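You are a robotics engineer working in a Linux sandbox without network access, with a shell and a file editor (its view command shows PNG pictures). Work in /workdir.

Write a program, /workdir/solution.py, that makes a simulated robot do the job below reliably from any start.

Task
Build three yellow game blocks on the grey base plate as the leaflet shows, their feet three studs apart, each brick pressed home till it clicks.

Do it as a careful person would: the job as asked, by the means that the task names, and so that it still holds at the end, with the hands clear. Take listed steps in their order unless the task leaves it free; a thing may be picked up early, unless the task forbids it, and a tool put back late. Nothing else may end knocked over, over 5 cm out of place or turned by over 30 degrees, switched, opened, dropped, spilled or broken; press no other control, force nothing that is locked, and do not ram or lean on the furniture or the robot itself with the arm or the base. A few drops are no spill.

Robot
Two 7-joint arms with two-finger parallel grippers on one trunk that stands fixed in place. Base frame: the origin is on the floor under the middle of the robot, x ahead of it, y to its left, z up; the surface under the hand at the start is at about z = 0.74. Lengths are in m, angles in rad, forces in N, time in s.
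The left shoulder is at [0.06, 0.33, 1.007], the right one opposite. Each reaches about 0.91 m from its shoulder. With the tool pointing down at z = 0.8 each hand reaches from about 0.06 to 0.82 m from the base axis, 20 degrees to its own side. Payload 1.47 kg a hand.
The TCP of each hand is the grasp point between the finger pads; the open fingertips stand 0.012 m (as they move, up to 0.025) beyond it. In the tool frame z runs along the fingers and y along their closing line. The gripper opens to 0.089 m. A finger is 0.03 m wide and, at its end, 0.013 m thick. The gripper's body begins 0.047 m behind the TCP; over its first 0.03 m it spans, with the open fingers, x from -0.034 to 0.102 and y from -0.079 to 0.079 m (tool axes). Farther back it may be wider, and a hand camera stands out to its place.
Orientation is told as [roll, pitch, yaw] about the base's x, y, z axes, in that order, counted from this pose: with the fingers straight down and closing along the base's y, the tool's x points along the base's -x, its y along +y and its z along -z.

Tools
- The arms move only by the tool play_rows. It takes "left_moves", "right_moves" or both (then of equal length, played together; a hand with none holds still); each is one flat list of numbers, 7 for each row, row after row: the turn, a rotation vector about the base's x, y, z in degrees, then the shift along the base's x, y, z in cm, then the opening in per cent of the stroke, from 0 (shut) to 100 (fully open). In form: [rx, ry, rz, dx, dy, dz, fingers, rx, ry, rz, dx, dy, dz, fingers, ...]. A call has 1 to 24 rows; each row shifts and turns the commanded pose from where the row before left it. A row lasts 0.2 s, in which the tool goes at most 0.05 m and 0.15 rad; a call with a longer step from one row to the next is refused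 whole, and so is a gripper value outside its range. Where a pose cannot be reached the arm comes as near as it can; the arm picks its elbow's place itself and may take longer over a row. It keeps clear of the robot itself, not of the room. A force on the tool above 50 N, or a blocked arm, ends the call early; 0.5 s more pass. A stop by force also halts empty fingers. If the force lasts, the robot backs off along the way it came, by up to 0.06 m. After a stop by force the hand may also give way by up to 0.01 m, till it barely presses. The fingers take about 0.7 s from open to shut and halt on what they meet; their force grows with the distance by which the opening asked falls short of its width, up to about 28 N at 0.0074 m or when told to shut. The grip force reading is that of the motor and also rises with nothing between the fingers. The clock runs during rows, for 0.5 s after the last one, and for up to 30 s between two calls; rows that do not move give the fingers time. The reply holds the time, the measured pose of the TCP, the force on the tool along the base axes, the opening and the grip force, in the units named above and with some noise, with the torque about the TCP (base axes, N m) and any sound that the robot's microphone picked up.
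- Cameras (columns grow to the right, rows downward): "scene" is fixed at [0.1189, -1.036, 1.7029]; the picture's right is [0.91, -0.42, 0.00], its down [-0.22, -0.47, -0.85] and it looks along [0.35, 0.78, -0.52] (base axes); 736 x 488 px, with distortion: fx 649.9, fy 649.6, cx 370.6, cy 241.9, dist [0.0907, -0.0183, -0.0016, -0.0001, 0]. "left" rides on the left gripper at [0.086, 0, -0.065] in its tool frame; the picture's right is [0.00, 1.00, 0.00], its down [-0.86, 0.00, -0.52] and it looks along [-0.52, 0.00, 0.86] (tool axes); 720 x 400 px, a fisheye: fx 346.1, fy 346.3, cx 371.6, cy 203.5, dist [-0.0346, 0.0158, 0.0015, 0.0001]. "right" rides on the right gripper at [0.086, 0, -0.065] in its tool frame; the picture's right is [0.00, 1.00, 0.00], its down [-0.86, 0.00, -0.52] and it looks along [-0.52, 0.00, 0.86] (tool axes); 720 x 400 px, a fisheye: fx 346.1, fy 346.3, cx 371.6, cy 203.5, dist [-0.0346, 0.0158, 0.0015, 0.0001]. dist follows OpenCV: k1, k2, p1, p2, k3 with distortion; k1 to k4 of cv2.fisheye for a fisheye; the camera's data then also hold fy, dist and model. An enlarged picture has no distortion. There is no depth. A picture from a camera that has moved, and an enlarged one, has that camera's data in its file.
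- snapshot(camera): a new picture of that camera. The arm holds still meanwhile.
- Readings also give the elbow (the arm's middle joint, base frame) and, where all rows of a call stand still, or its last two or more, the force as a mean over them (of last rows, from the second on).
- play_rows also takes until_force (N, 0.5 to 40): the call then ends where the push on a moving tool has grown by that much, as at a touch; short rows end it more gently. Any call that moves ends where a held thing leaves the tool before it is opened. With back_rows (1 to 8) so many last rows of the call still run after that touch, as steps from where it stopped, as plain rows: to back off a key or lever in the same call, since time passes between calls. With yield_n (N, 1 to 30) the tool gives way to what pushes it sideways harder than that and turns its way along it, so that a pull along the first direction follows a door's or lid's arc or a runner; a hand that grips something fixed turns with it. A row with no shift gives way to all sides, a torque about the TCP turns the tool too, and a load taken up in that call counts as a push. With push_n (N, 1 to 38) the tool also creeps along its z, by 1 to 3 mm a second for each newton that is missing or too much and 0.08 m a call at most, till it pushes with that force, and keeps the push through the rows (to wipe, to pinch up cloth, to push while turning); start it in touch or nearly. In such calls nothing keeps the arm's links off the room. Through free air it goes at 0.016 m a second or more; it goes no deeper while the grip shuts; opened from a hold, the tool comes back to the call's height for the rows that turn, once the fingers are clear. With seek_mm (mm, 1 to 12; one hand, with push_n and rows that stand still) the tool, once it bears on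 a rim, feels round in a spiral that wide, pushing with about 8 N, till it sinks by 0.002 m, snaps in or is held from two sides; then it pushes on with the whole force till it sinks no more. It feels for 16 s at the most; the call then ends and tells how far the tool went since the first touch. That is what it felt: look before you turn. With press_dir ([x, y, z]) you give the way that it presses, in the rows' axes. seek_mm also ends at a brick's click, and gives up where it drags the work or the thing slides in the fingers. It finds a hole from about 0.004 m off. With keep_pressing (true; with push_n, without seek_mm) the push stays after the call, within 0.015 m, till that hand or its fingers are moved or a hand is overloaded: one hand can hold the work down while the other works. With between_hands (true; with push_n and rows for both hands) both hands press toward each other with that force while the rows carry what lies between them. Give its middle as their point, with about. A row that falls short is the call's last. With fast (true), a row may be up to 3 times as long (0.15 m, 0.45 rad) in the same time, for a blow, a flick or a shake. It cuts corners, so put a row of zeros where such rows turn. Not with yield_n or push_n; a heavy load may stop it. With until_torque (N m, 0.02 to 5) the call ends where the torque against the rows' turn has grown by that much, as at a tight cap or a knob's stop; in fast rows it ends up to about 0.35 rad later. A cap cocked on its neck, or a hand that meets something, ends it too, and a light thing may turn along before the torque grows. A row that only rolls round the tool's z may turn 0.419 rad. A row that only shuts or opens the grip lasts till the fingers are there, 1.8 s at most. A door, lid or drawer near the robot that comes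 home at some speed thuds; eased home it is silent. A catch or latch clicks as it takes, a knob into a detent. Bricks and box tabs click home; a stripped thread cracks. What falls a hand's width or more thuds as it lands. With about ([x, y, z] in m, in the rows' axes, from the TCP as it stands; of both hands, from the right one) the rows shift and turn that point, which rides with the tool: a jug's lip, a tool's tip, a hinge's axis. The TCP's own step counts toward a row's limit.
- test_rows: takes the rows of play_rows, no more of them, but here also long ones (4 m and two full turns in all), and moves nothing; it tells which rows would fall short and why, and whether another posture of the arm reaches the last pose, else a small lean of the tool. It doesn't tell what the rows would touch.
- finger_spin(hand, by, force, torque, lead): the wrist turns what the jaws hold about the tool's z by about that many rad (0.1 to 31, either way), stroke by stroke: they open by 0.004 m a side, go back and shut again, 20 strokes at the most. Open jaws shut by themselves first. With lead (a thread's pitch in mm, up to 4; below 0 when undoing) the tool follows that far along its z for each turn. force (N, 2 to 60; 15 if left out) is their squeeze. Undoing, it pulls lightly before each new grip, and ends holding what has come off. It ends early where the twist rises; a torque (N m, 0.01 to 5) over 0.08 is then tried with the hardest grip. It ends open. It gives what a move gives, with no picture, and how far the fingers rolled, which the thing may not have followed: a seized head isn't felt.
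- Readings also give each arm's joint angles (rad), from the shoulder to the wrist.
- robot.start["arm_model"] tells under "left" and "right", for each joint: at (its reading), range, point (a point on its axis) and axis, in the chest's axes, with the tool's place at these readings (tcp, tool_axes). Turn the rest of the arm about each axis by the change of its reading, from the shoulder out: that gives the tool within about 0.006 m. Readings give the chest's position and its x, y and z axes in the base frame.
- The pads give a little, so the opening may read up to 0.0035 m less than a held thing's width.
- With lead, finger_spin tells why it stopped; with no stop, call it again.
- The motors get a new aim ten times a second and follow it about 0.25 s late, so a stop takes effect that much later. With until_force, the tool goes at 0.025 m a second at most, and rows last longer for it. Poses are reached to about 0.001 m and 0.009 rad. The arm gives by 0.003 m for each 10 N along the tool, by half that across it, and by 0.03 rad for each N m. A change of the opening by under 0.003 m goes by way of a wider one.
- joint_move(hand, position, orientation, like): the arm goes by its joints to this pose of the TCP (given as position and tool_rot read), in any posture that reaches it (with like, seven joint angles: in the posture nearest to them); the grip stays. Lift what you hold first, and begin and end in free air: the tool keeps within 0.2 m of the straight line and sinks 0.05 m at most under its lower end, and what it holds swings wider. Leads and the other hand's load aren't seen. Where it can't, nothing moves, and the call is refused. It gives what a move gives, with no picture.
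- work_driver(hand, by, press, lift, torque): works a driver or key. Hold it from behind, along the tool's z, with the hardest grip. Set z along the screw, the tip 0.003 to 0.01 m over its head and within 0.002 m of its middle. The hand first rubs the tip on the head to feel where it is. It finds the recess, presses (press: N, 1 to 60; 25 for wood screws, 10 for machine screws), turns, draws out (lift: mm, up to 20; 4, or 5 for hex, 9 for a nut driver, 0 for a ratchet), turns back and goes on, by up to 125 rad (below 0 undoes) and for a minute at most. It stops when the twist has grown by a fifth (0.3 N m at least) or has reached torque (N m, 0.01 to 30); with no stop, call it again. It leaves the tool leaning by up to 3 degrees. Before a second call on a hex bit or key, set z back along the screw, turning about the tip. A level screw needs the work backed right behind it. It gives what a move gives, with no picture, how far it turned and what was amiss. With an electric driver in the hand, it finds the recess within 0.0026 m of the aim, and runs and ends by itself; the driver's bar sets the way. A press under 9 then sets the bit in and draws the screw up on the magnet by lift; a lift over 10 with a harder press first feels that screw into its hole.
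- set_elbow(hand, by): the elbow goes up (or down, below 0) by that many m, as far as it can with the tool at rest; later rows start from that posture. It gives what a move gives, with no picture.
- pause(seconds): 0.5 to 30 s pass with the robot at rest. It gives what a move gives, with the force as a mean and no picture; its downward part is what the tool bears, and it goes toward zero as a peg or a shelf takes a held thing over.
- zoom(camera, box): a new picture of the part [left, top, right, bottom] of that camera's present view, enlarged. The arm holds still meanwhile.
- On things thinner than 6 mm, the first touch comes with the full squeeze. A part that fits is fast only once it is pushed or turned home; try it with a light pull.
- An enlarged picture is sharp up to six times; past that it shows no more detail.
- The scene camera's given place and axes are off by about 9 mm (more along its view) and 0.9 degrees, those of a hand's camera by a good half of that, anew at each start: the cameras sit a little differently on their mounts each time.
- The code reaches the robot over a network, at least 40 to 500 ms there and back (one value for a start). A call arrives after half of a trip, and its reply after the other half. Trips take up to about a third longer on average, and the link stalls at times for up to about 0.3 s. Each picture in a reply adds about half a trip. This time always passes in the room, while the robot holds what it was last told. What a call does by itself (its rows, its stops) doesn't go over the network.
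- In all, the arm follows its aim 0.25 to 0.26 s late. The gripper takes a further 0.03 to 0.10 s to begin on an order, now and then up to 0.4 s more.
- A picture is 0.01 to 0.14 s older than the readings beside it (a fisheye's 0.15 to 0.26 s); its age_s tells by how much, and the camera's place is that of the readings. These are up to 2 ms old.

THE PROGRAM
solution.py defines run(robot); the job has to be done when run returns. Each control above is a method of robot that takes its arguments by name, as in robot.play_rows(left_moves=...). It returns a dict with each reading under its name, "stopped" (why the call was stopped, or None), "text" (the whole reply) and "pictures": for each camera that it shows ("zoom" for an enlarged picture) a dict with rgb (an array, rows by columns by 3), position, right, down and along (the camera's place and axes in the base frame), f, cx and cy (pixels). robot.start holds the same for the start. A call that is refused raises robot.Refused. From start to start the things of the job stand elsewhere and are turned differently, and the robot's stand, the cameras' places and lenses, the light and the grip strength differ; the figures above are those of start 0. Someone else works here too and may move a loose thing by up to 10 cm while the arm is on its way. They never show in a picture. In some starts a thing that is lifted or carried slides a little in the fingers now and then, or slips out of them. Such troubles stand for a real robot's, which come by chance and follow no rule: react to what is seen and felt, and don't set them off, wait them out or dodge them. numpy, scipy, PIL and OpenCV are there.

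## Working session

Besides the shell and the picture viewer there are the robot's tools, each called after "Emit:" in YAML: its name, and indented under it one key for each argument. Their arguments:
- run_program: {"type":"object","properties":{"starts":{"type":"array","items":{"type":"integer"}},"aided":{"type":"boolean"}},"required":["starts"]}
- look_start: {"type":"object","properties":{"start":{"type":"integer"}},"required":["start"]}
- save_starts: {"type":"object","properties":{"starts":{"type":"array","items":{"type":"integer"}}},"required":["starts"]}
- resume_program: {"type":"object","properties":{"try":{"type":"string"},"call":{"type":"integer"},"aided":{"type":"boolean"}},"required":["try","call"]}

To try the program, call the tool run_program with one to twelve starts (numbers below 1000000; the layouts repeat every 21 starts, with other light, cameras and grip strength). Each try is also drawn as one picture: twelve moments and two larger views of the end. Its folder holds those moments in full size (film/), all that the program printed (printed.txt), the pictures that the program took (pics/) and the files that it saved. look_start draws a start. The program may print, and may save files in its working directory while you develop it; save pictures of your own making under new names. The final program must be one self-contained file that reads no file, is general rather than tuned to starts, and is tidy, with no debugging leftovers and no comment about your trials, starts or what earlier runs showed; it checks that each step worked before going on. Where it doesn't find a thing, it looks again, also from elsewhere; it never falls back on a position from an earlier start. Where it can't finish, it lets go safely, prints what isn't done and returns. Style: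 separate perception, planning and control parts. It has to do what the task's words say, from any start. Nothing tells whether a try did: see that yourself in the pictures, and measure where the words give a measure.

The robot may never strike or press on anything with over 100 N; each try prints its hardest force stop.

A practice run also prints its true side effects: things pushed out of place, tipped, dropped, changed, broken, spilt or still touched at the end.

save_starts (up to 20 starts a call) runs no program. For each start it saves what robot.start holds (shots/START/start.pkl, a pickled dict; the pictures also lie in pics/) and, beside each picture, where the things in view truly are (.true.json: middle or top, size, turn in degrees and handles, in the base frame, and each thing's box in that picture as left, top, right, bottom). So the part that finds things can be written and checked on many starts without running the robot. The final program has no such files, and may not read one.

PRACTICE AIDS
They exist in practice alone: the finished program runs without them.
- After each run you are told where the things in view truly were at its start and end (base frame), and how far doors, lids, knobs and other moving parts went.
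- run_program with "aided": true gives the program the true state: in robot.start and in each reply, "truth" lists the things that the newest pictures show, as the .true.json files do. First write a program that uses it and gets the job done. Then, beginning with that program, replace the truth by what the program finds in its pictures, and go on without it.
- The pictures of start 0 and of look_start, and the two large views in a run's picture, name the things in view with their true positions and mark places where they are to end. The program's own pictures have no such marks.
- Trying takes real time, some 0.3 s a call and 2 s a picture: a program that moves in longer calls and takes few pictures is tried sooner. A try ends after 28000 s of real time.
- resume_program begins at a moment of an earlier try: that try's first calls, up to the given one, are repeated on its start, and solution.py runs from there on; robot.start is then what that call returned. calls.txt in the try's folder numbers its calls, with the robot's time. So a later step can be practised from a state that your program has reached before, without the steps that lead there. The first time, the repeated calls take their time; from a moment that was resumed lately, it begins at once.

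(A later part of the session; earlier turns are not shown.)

View /workdir/pics/scenes_a.png

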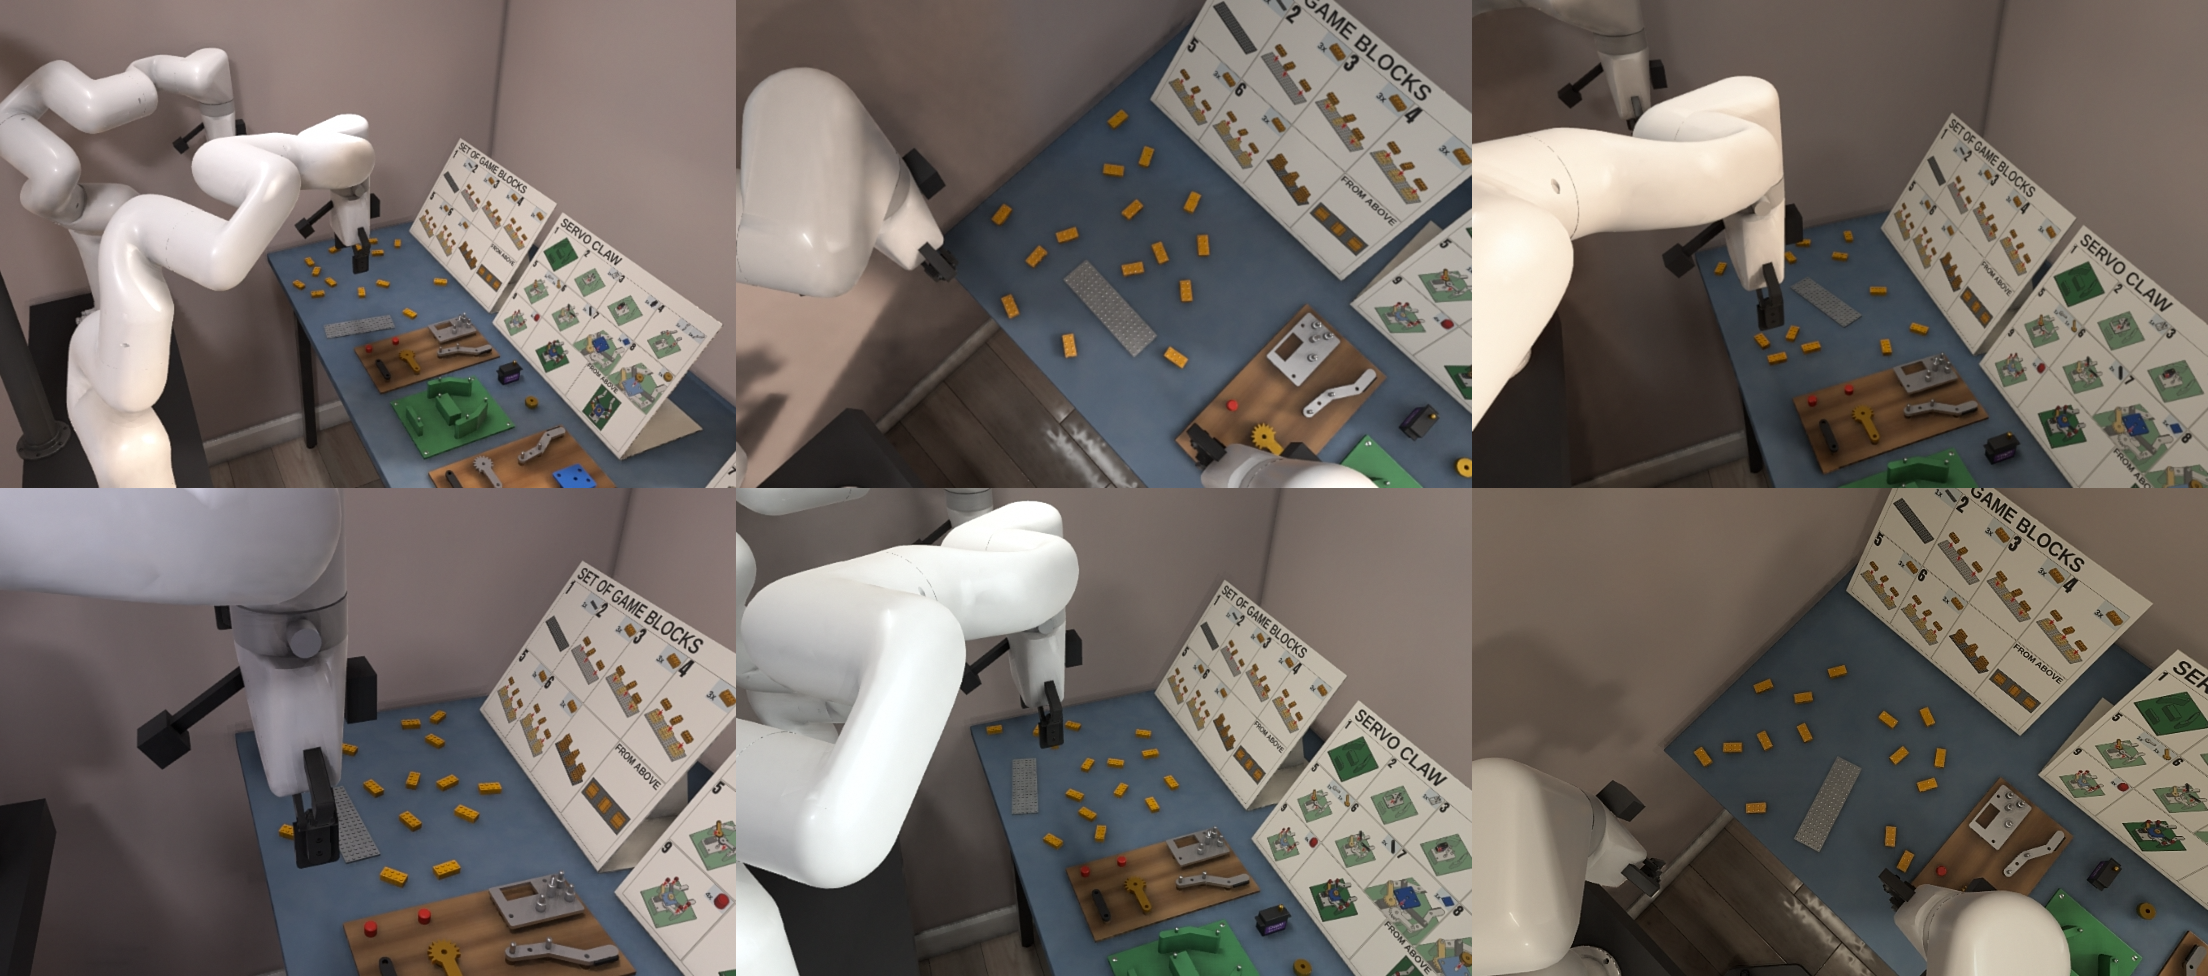

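View /workdir/pics/scenes_b.png

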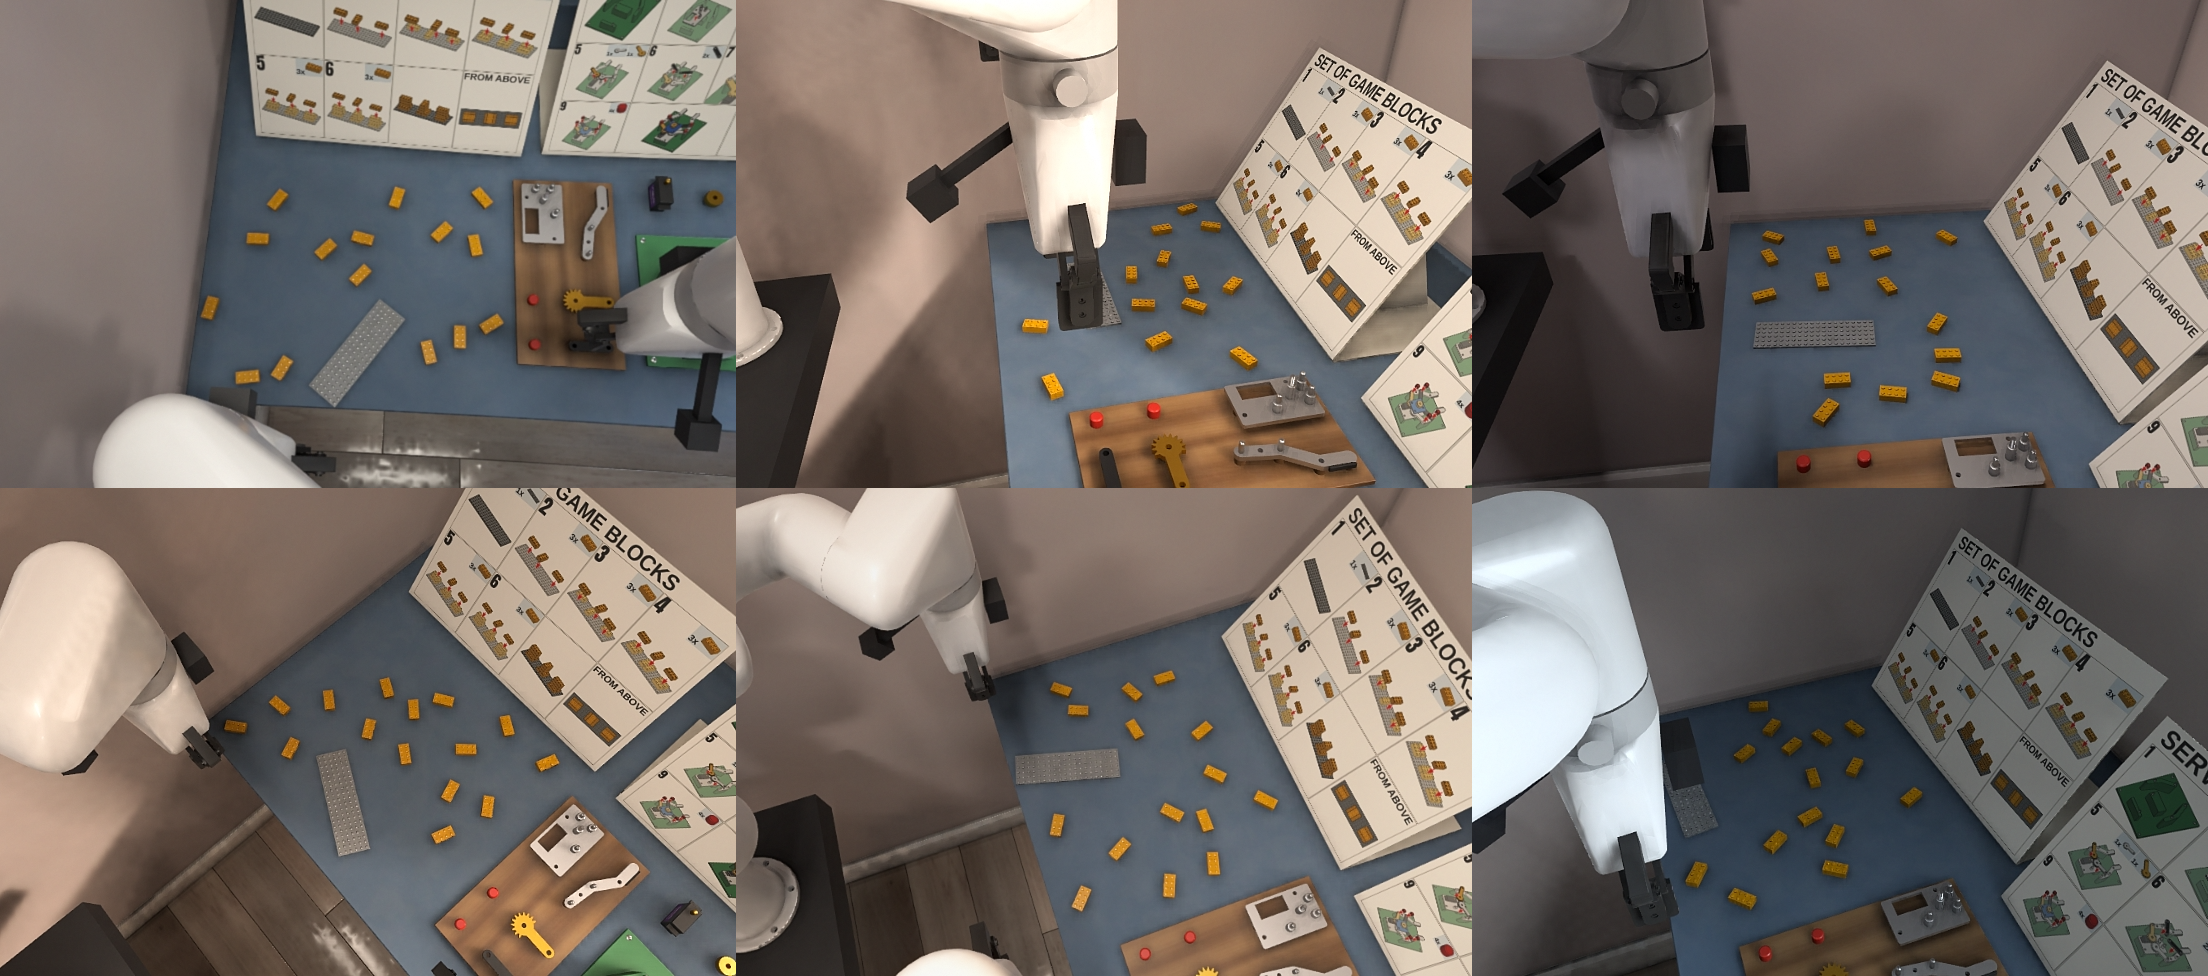

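View /workdir/pics/scenes_c.png

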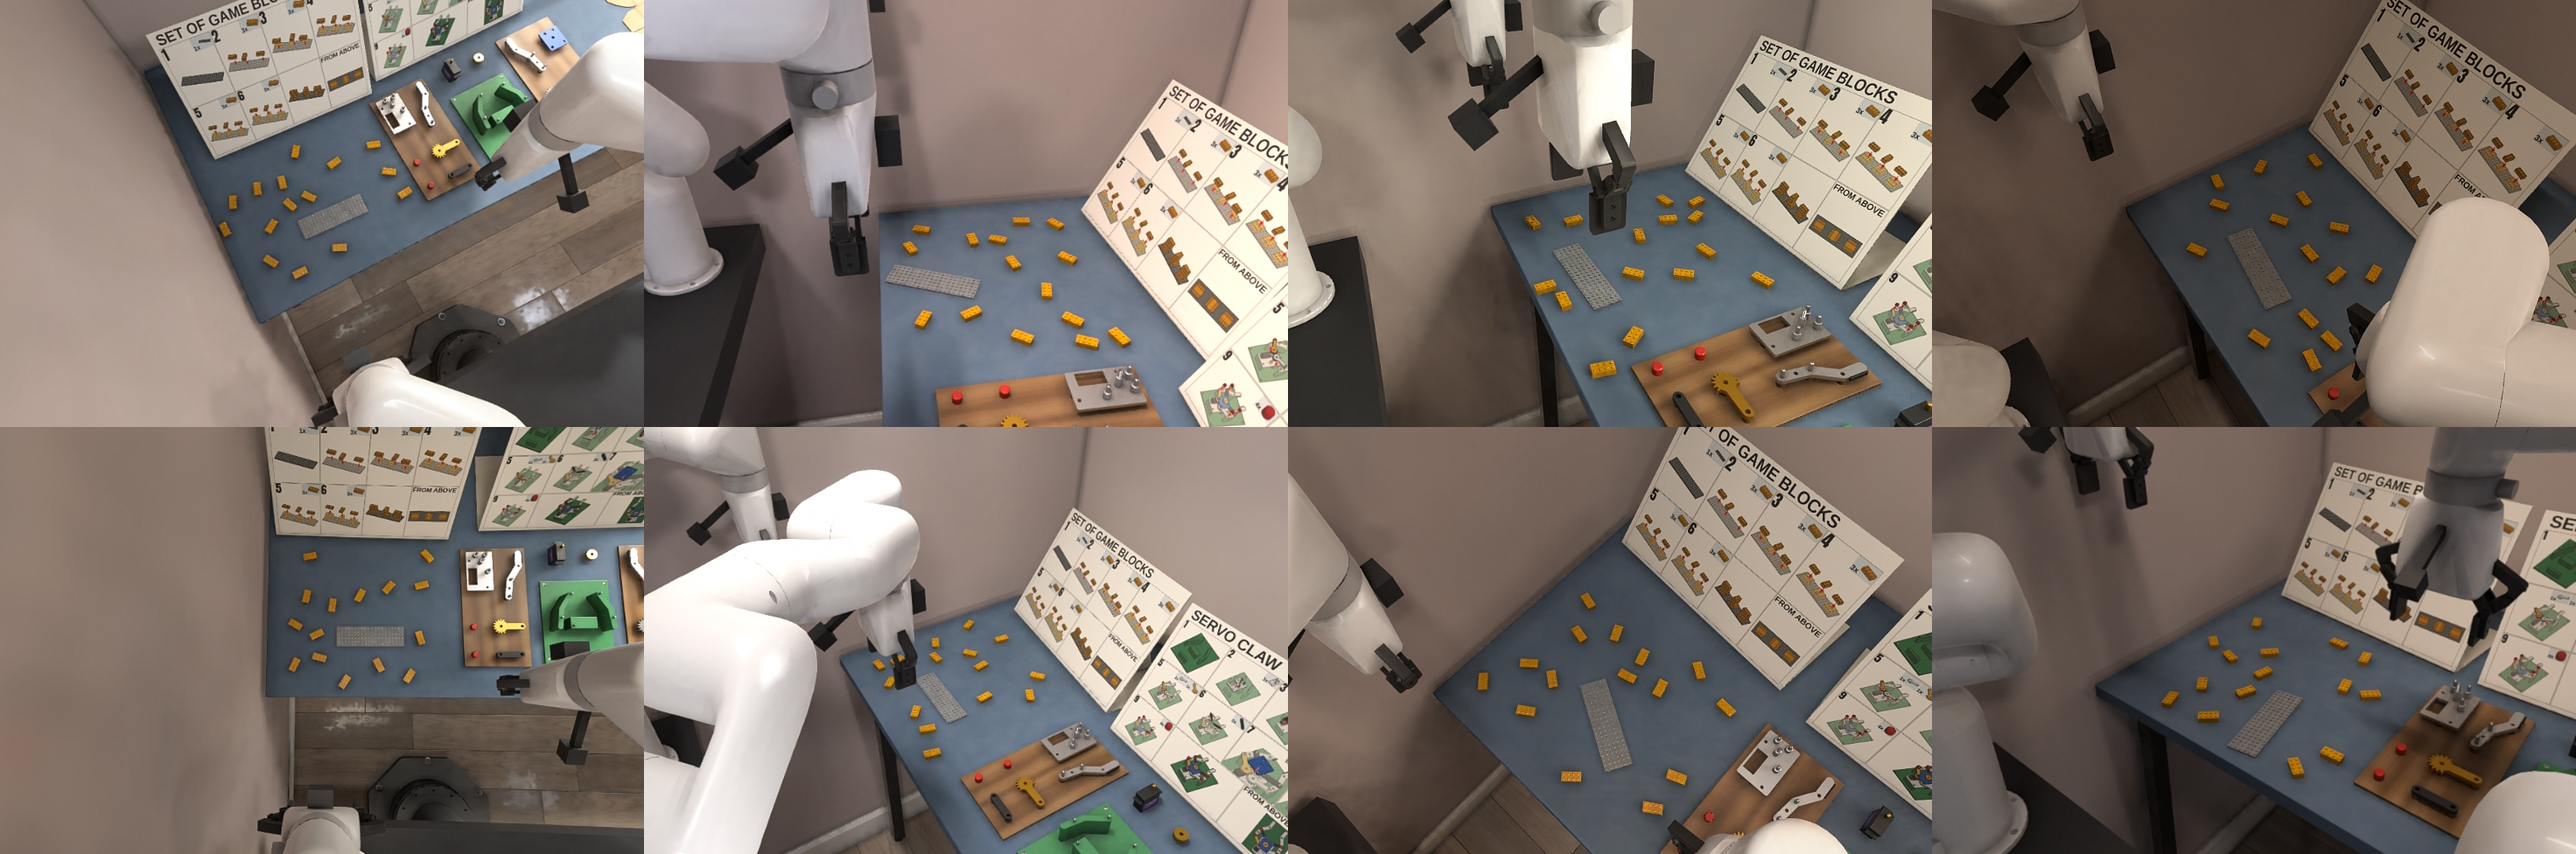

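```bash
cd /workdir; python3 - <<'EOF'
import json,pickle,numpy as np
for i in range(20):
    s=pickle.load(open(f'shots/{i}/start.pkl','rb'))
    th={}
    for c in ('scene','left','right'):
        for t in json.load(open(f'shots/{i}/pics/000_{c}.true.json'))['things']:
            th[(t['name'],tuple(t['centre']))]=t
    b=np.array([t['centre'] for t in th.values() if 'brick' in t['name']])
    p=[t for t in th.values() if 'plate' in t['name']]
    o=[t['name'] for t in th.values() if 'plate' not in t['name'] and 'brick' not in t['name']]
    D=np.linalg.norm(b[:,None,:2]-b[None,:,:2],axis=2)+np.eye(len(b))
    print(i,len(b),'x',b[:,0].min(),b[:,0].max(),'y',b[:,1].min(),b[:,1].max(),'z',b[:,2].max(),'mind %.3f'%D.min(),[(q['centre'],q['yaw'],q['size']) for q in p],o, 'L',s['left_position'],'R',s['right_position'],s['left_tool_rot'],s['right_tool_rot'],s['chest position'], set(t['tilt'] for t in th.values()))
EOF
```

```text
0 15 x 0.479 0.814 y 0.065 0.406 z 0.746 mind 0.051 [([0.559, 0.072, 0.742], 171.0, [0.16, 0.048, 0.005])] [] L [0.3556, 0.3984, 1.0352] R [0.5097, -0.0175, 1.0076] [0.0, 0.0, 0.0] [0.0, 0.0, 0.0] [0.0, 0.0001, 1.007] {0}
1 15 x 0.426 0.761 y 0.184 0.53 z 0.746 mind 0.050 [([0.534, 0.307, 0.742], 88.0, [0.16, 0.048, 0.005])] [] L [0.3926, 0.4674, 1.0436] R [0.4608, 0.0412, 1.0126] [0.0, 0.0, 0.0] [0.0, 0.0, 0.0] [-0.0001, -0.0001, 1.0071] {0}
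2 15 x 0.484 0.789 y 0.105 0.462 z 0.746 mind 0.051 [([0.653, 0.266, 0.742], -68.0, [0.16, 0.048, 0.005])] [] L [0.3784, 0.4146, 1.0829] R [0.4622, -0.0212, 1.0482] [0.0, 0.0, 0.0] [0.0, 0.0, 0.0] [-0.0001, 0.0001, 1.0071] {0}
3 15 x 0.49 0.797 y 0.152 0.511 z 0.746 mind 0.052 [([0.566, 0.284, 0.742], 94.0, [0.16, 0.048, 0.005])] [] L [0.448, 0.4249, 1.0239] R [0.4626, -0.0107, 1.0147] [0.0, 0.0, 0.0] [0.0, 0.0, 0.0] [0.0, 0.0001, 1.0073] {0}
4 15 x 0.391 0.688 y 0.111 0.481 z 0.746 mind 0.054 [([0.407, 0.287, 0.742], 76.0, [0.16, 0.048, 0.005])] [] L [0.3899, 0.4478, 1.0829] R [0.3889, 0.0456, 1.0686] [0.0, 0.0, 0.0] [0.0, 0.0, 0.0] [-0.0, -0.0, 1.007] {0}
5 15 x 0.43 0.751 y 0.085 0.473 z 0.746 mind 0.046 [([0.52, 0.243, 0.742], -165.0, [0.16, 0.048, 0.005])] [] L [0.2913, 0.3594, 1.0038] R [0.4622, 0.0251, 1.036] [0.0, 0.0, 0.002] [0.0, 0.0, 0.0] [0.0, 0.0001, 1.0069] {0}
6 15 x 0.431 0.719 y 0.142 0.55 z 0.746 mind 0.049 [([0.474, 0.332, 0.742], -36.0, [0.16, 0.048, 0.005])] [] L [0.3251, 0.4219, 1.0252] R [0.461, 0.0405, 1.0308] [0.0, 0.0, 0.0] [0.0, 0.0, 0.0] [0.0, 0.0, 1.0069] {0}
7 15 x 0.447 0.762 y 0.15 0.534 z 0.746 mind 0.051 [([0.536, 0.332, 0.742], 91.0, [0.16, 0.048, 0.005])] [] L [0.4326, 0.4727, 1.0676] R [0.4627, -0.0044, 1.0062] [0.0, 0.0, 0.0] [0.0, 0.0, 0.0] [0.0, -0.0001, 1.0071] {0}
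8 15 x 0.502 0.794 y 0.103 0.478 z 0.746 mind 0.045 [([0.569, 0.238, 0.742], -4.0, [0.16, 0.048, 0.005])] [] L [0.3895, 0.4315, 1.0829] R [0.4626, 0.015, 1.0281] [0.0, 0.0, 0.0] [0.0, 0.0, 0.0] [0.0002, 0.0002, 1.0069] {0}
9 15 x 0.487 0.811 y 0.164 0.529 z 0.746 mind 0.050 [([0.536, 0.328, 0.742], 62.0, [0.16, 0.048, 0.005])] [] L [0.4284, 0.445, 1.0561] R [0.4627, 0.0044, 1.0388] [0.0, 0.0, 0.0] [0.0, 0.0, 0.0] [0.0, -0.0001, 1.0071] {0}
10 15 x 0.488 0.794 y 0.156 0.509 z 0.746 mind 0.047 [([0.531, 0.379, 0.742], -15.0, [0.16, 0.048, 0.005])] [] L [0.4458, 0.4603, 0.9766] R [0.3905, 0.0293, 1.0588] [0.0, 0.0, 0.0] [0.0, 0.0, 0.0] [0.0001, 0.0, 1.007] {0}
11 15 x 0.488 0.809 y 0.168 0.529 z 0.746 mind 0.051 [([0.499, 0.375, 0.742], -84.0, [0.16, 0.048, 0.005])] [] L [0.3102, 0.3898, 1.0311] R [0.4619, 0.0293, 1.0459] [0.0, 0.0, 0.0] [0.0, 0.0, 0.0] [0.0002, 0.0001, 1.0069] {0}
12 15 x 0.503 0.77 y 0.092 0.502 z 0.746 mind 0.048 [([0.587, 0.267, 0.742], 87.0, [0.16, 0.048, 0.005])] [] L [0.2767, 0.3707, 1.0104] R [0.463, 0.0066, 1.0196] [0.0, 0.0, 0.0] [0.0, 0.0, 0.0] [0.0, 0.0, 1.0071] {0}
13 15 x 0.453 0.753 y 0.057 0.386 z 0.746 mind 0.049 [([0.486, 0.235, 0.742], 156.0, [0.16, 0.048, 0.005])] [] L [0.3886, 0.3662, 1.0829] R [0.3899, -0.0341, 1.0457] [0.0, 0.0, 0.0] [0.0, 0.0, 0.0] [-0.0001, 0.0, 1.0069] {0}
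14 15 x 0.414 0.759 y 0.016 0.376 z 0.746 mind 0.044 [([0.484, 0.207, 0.742], -86.0, [0.16, 0.048, 0.005])] [] L [0.3915, 0.3426, 1.0209] R [0.3892, -0.0434, 1.0658] [0.0, 0.0, 0.0] [0.0, 0.0, 0.0] [-0.0001, 0.0, 1.007] {0}
15 15 x 0.455 0.753 y 0.19 0.575 z 0.746 mind 0.044 [([0.527, 0.375, 0.742], -99.0, [0.16, 0.048, 0.005])] [] L [0.3525, 0.5264, 1.0297] R [0.4622, 0.0255, 0.9928] [0.0, 0.0, 0.0] [0.0, 0.0, 0.0] [-0.0, -0.0, 1.007] {0}
16 15 x 0.481 0.787 y 0.133 0.452 z 0.746 mind 0.055 [([0.589, 0.272, 0.742], 90.0, [0.16, 0.048, 0.005])] [] L [0.2688, 0.3768, 1.0554] R [0.4614, 0.0365, 1.0347] [0.0, 0.0, 0.0] [0.0, 0.0, 0.0] [-0.0, 0.0001, 1.0071] {0}
17 15 x 0.549 0.866 y 0.084 0.415 z 0.746 mind 0.045 [([0.639, 0.223, 0.742], 90.0, [0.16, 0.048, 0.005])] [] L [0.3772, 0.378, 1.0817] R [0.4624, 0.017, 1.0728] [0.0, 0.0, 0.0] [0.0, 0.0, 0.0] [-0.0001, -0.0, 1.0069] {0}
18 15 x 0.456 0.746 y 0.056 0.418 z 0.746 mind 0.046 [([0.561, 0.208, 0.742], -120.0, [0.16, 0.048, 0.005])] [] L [0.3713, 0.3837, 1.0829] R [0.4572, -0.0714, 1.0019] [0.0, 0.0, 0.0] [0.0, 0.0, 0.0] [0.0003, -0.0001, 1.0069] {0}
19 15 x 0.39 0.713 y 0.054 0.398 z 0.746 mind 0.044 [([0.449, 0.176, 0.742], -171.0, [0.16, 0.048, 0.005])] [] L [0.3704, 0.3848, 1.0828] R [0.4966, -0.0386, 0.9764] [0.0, 0.0, 0.0] [0.0, 0.0, 0.0] [0.0001, -0.0001, 1.007] {0}
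```

```bash
cd /workdir; cat > solution.py <<'EOF'
import numpy as np
from scipy.spatial.transform import Rotation as Rot
def run(robot):
    s = robot.start
    p=np.array(s['left_position'])
    tgt=np.array([0.72,0.33,1.02])
    n=12
    d=(tgt-p)/n*100
    rows=[]
    for i in range(n): rows+= [0,-20/n,0,*d,100]
    r=robot.play_rows(left_moves=rows)
    print(r['text']); print(r.keys(), r['pictures'].keys())
    r=robot.snapshot(camera='left')
    print(r['text']); print(r.keys())
EOF
```

```text
(no output)
```

Emit:
run_program:
  starts: [1]

```text
start 1: the program ran to its end; ended at 4 s after 2 calls; force stops 0; side effects: none; picture: runs/003_start1/film.png
truly, at the start (base frame, m): grey base plate middle [0.534, 0.307, 0.742], turned 88.0 degrees; yellow two-by-four brick middle [0.565, 0.434, 0.746], turned 155.0 degrees; yellow two-by-four brick middle [0.6, 0.324, 0.746], turned -33.0 degrees; yellow two-by-four brick middle [0.748, 0.443, 0.746], turned -153.0 degrees; yellow two-by-four brick middle [0.745, 0.337, 0.746], turned 20.0 degrees; yellow two-by-four brick middle [0.706, 0.276, 0.746], turned 48.0 degrees; yellow two-by-four brick middle [0.551, 0.184, 0.746], turned 101.0 degrees; yellow two-by-four brick middle [0.693, 0.463, 0.746], turned 129.0 degrees; yellow two-by-four brick middle [0.634, 0.244, 0.746], turned 49.0 degrees; yellow two-by-four brick middle [0.506, 0.442, 0.746], turned 7.0 degrees; yellow two-by-four brick middle [0.513, 0.53, 0.746], turned -169.0 degrees; yellow two-by-four brick middle [0.761, 0.523, 0.746], turned -1.0 degrees; yellow two-by-four brick middle [0.668, 0.394, 0.746], turned -1.0 degrees; yellow two-by-four brick middle [0.45, 0.306, 0.746], turned 56.0 degrees; yellow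 two-by-four brick middle [0.426, 0.411, 0.746], turned 71.0 degrees; yellow two-by-four brick middle [0.649, 0.313, 0.746], turned 67.0 degrees
truly, at the end (base frame, m): grey base plate middle [0.534, 0.307, 0.742], turned 88.0 degrees; yellow two-by-four brick middle [0.565, 0.434, 0.746], turned 155.0 degrees; yellow two-by-four brick middle [0.6, 0.324, 0.746], turned -33.0 degrees; yellow two-by-four brick middle [0.748, 0.443, 0.746], turned -153.0 degrees; yellow two-by-four brick middle [0.745, 0.337, 0.746], turned 20.0 degrees; yellow two-by-four brick middle [0.706, 0.276, 0.746], turned 48.0 degrees; yellow two-by-four brick middle [0.551, 0.184, 0.746], turned 101.0 degrees; yellow two-by-four brick middle [0.693, 0.463, 0.746], turned 129.0 degrees; yellow two-by-four brick middle [0.634, 0.244, 0.746], turned 49.0 degrees; yellow two-by-four brick middle [0.506, 0.442, 0.746], turned 7.0 degrees; yellow two-by-four brick middle [0.513, 0.53, 0.746], turned -169.0 degrees; yellow two-by-four brick middle [0.761, 0.523, 0.746], turned -1.0 degrees; yellow two-by-four brick middle [0.668, 0.394, 0.746], turned -1.0 degrees; yellow two-by-four brick middle [0.45, 0.306, 0.746], turned 56.0 degrees; yellow two-by-four brick middle [0.426, 0.411, 0.746], turned 71.0 degrees; yellow two-by-four brick middle [0.649, 0.313, 0.746], turned 67.0 degrees
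t: 4.1
left_position: [0.7213, 0.3319, 1.019]
left_tool_rot: [0.0, -0.351, 0.0]
left_contact_force: [-0.8, 0.1, -0.3]
left_ft_torque: [0.02, 0.03, 0.02]
left_width: 0.0887
left_gripper_force: 0.0
left_joint angles: [0.218, 0.386, -0.272, 1.518, 0.138, 0.902, 3.058]
left_elbow: [0.2187, 0.3117, 1.2586]
right_position: [0.4607, 0.0412, 1.0127]
right_tool_rot: [0.0, 0.0, 0.002]
right_contact_force: [-0.1, 0.4, 0.2]
right_ft_torque: [0.01, 0.0, 0.03]
right_width: 0.0888
right_gripper_force: 0.0
right_joint angles: [0.637, 0.237, 0.126, 1.614, -0.031, 1.292, -2.375]
right_elbow: [0.1507, -0.2545, 1.2788]
left joints allow a turn about the tool's z of: [6.283, 0.0]
chest position: [-0.0001, -0.0001, 1.0071]
chest axes: [[1.0, 0.0, 0.0], [0.0, 1.0, 0.0], [0.0, 0.0, 1.0]]
dict_keys(['stopped', 'text', 't', 'left_position', 'left_tool_rot', 'left_contact_force', 'left_ft_torque', 'left_width', 'left_gripper_force', 'left_joint angles', 'left_elbow', 'right_position', 'right_tool_rot', 'right_contact_force', 'right_ft_torque', 'right_width', 'right_gripper_force', 'right_joint angles', 'right_elbow', "left joints allow a turn about the tool's z of", 'chest position', 'chest axes', 'pictures']) dict_keys([])
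taken
dict_keys(['stopped', 'text', 'taken', 'pictures'])
```

```bash
cd /workdir; ls runs/003_start1/pics; cat runs/003_start1/pics/001_left.json
```

```text
000_left.json
000_left.png
000_right.json
000_right.png
000_scene.json
000_scene.png
002_left.json
002_left.pngcat: runs/003_start1/pics/001_left.json: No such file or directory
```

View /workdir/runs/003_start1/pics/001_left.png

```text
The path /workdir/runs/003_start1/pics/001_left.png does not exist. Please provide a valid path.
```

View /workdir/runs/003_start1/pics/002_left.png

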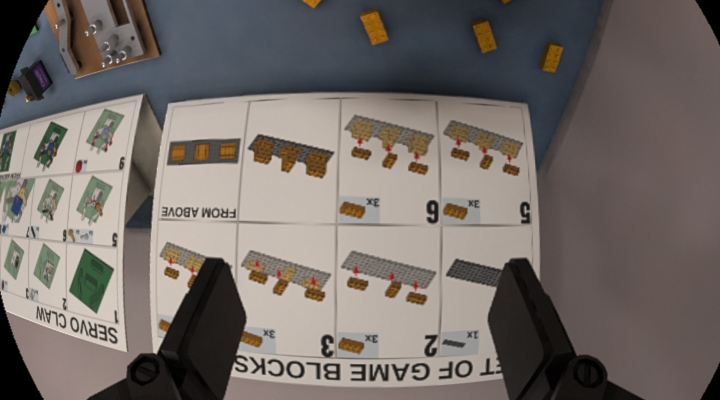

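```bash
cd /workdir; cat > solution.py <<'EOF'
import numpy as np
from scipy.spatial.transform import Rotation as Rot
def run(robot):
    s = robot.start
    p=np.array(s['left_position'])
    tgt=np.array([0.72,0.33,1.02])
    n=12
    d=(tgt-p)/n*100
    rows=[]
    for i in range(n): rows+= [0,-20/n,0,*d,100]
    r=robot.play_rows(left_moves=rows)
    for cx,cy in [(204,152),(290,152),(390,145),(485,145),(388,277),(288,277)]:
        r=robot.zoom(camera='left',box=[cx-63,cy-35,cx+63,cy+35]); print(r['text'])
    r=robot.play_rows(left_moves=[0,0,0,0,-3,0,100]*3)
    r=robot.snapshot(camera='left')
    for cx,cy in [(285,277)]:
        r=robot.zoom(camera='left',box=[cx-63,cy-35,cx+63,cy+35]); print(r['text'])
EOF
```

```text
(no output)
```

Emit:
run_program:
  starts: [1]

```text
start 1: the program ran to its end; ended at 6 s after 10 calls; force stops 0; side effects: none; picture: runs/004_start1/film.png
truly, at the start (base frame, m): grey base plate middle [0.534, 0.307, 0.742], turned 88.0 degrees; yellow two-by-four brick middle [0.565, 0.434, 0.746], turned 155.0 degrees; yellow two-by-four brick middle [0.6, 0.324, 0.746], turned -33.0 degrees; yellow two-by-four brick middle [0.748, 0.443, 0.746], turned -153.0 degrees; yellow two-by-four brick middle [0.745, 0.337, 0.746], turned 20.0 degrees; yellow two-by-four brick middle [0.706, 0.276, 0.746], turned 48.0 degrees; yellow two-by-four brick middle [0.551, 0.184, 0.746], turned 101.0 degrees; yellow two-by-four brick middle [0.693, 0.463, 0.746], turned 129.0 degrees; yellow two-by-four brick middle [0.634, 0.244, 0.746], turned 49.0 degrees; yellow two-by-four brick middle [0.506, 0.442, 0.746], turned 7.0 degrees; yellow two-by-four brick middle [0.513, 0.53, 0.746], turned -169.0 degrees;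 yellow two-by-four brick middle [0.761, 0.523, 0.746], turned -1.0 degrees; yellow two-by-four brick middle [0.668, 0.394, 0.746], turned -1.0 degrees; yellow two-by-four brick middle [0.45, 0.306, 0.746], turned 56.0 degrees; yellow two-by-four brick middle [0.426, 0.411, 0.746], turned 71.0 degrees; yellow two-by-four brick middle [0.649, 0.313, 0.746], turned 67.0 degrees
truly, at the end (base frame, m): grey base plate middle [0.534, 0.307, 0.742], turned 88.0 degrees; yellow two-by-four brick middle [0.565, 0.434, 0.746], turned 155.0 degrees; yellow two-by-four brick middle [0.6, 0.324, 0.746], turned -33.0 degrees; yellow two-by-four brick middle [0.748, 0.443, 0.746], turned -153.0 degrees; yellow two-by-four brick middle [0.745, 0.337, 0.746], turned 20.0 degrees; yellow two-by-four brick middle [0.706, 0.276, 0.746], turned 48.0 degrees; yellow two-by-four brick middle [0.551, 0.184, 0.746], turned 101.0 degrees; yellow two-by-four brick middle [0.693, 0.463, 0.746], turned 129.0 degrees; yellow two-by-four brick middle [0.634, 0.244, 0.746], turned 49.0 degrees; yellow two-by-four brick middle [0.506, 0.442, 0.746], turned 7.0 degrees; yellow two-by-four brick middle [0.513, 0.53, 0.746], turned -169.0 degrees; yellow two-by-four brick middle [0.761, 0.523, 0.746], turned -1.0 degrees; yellow two-by-four brick middle [0.668, 0.394, 0.746], turned -1.0 degrees; yellow two-by-four brick middle [0.45, 0.306, 0.746], turned 56.0 degrees; yellow two-by-four brick middle [0.426, 0.411, 0.746], turned 71.0 degrees; yellow two-by-four brick middle [0.649, 0.313, 0.746], turned 67.0 degrees
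4.08 times; it has an f, cx and cy of its own
5.15 times; it has an f, cx and cy of its own
5.47 times; it has an f, cx and cy of its own
4.78 times; it has an f, cx and cy of its own
5.42 times; it has an f, cx and cy of its own
5.04 times; it has an f, cx and cy of its own
5.01 times; it has an f, cx and cy of its own
```

```bash
cd /workdir; ls runs/004_start1/pics; cat runs/004_start1/pics/002_zoom.json; python3 - <<'EOF'
from PIL import Image
import glob
fs=sorted(glob.glob('runs/004_start1/pics/*zoom.png'))
ims=[Image.open(f).rotate(180) for f in fs]
print([i.size for i in ims])
def mont(ims,name):
    M=Image.new('RGB',(1440,800*len(ims)))
    for k,i in enumerate(ims): M.paste(i.resize((i.size[0]*2,i.size[1]*2),Image.LANCZOS),(0,800*k))
    M.save(name)
mont(ims[:2],'pics/leaf_a.png'); mont([ims[4],ims[5]],'pics/leaf_b.png'); mont([ims[6],ims[3]],'pics/leaf_c.png'); mont([ims[2]],'pics/leaf_d.png')
EOF
```

```text
000_left.json
000_left.png
000_right.json
000_right.png
000_scene.json
000_scene.png
002_zoom.json
002_zoom.png
003_zoom.json
003_zoom.png
004_zoom.json
004_zoom.png
005_zoom.json
005_zoom.png
006_zoom.json
006_zoom.png
007_zoom.json
007_zoom.png
010_left.json
010_left.png
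011_zoom.json
011_zoom.png
{"position": [0.6181, 0.3298, 1.0505], "right": [0.001, 1.0, -0.0013], "down": [0.6264, 0.0003, 0.7795], "along": [0.7795, -0.0017, -0.6264], "f": 1411.2, "cx": 1161.8, "cy": 612.4, "age_s": 0.192}[(720, 720), (720, 720), (720, 720), (720, 720), (720, 720), (720, 720), (720, 720)]
```

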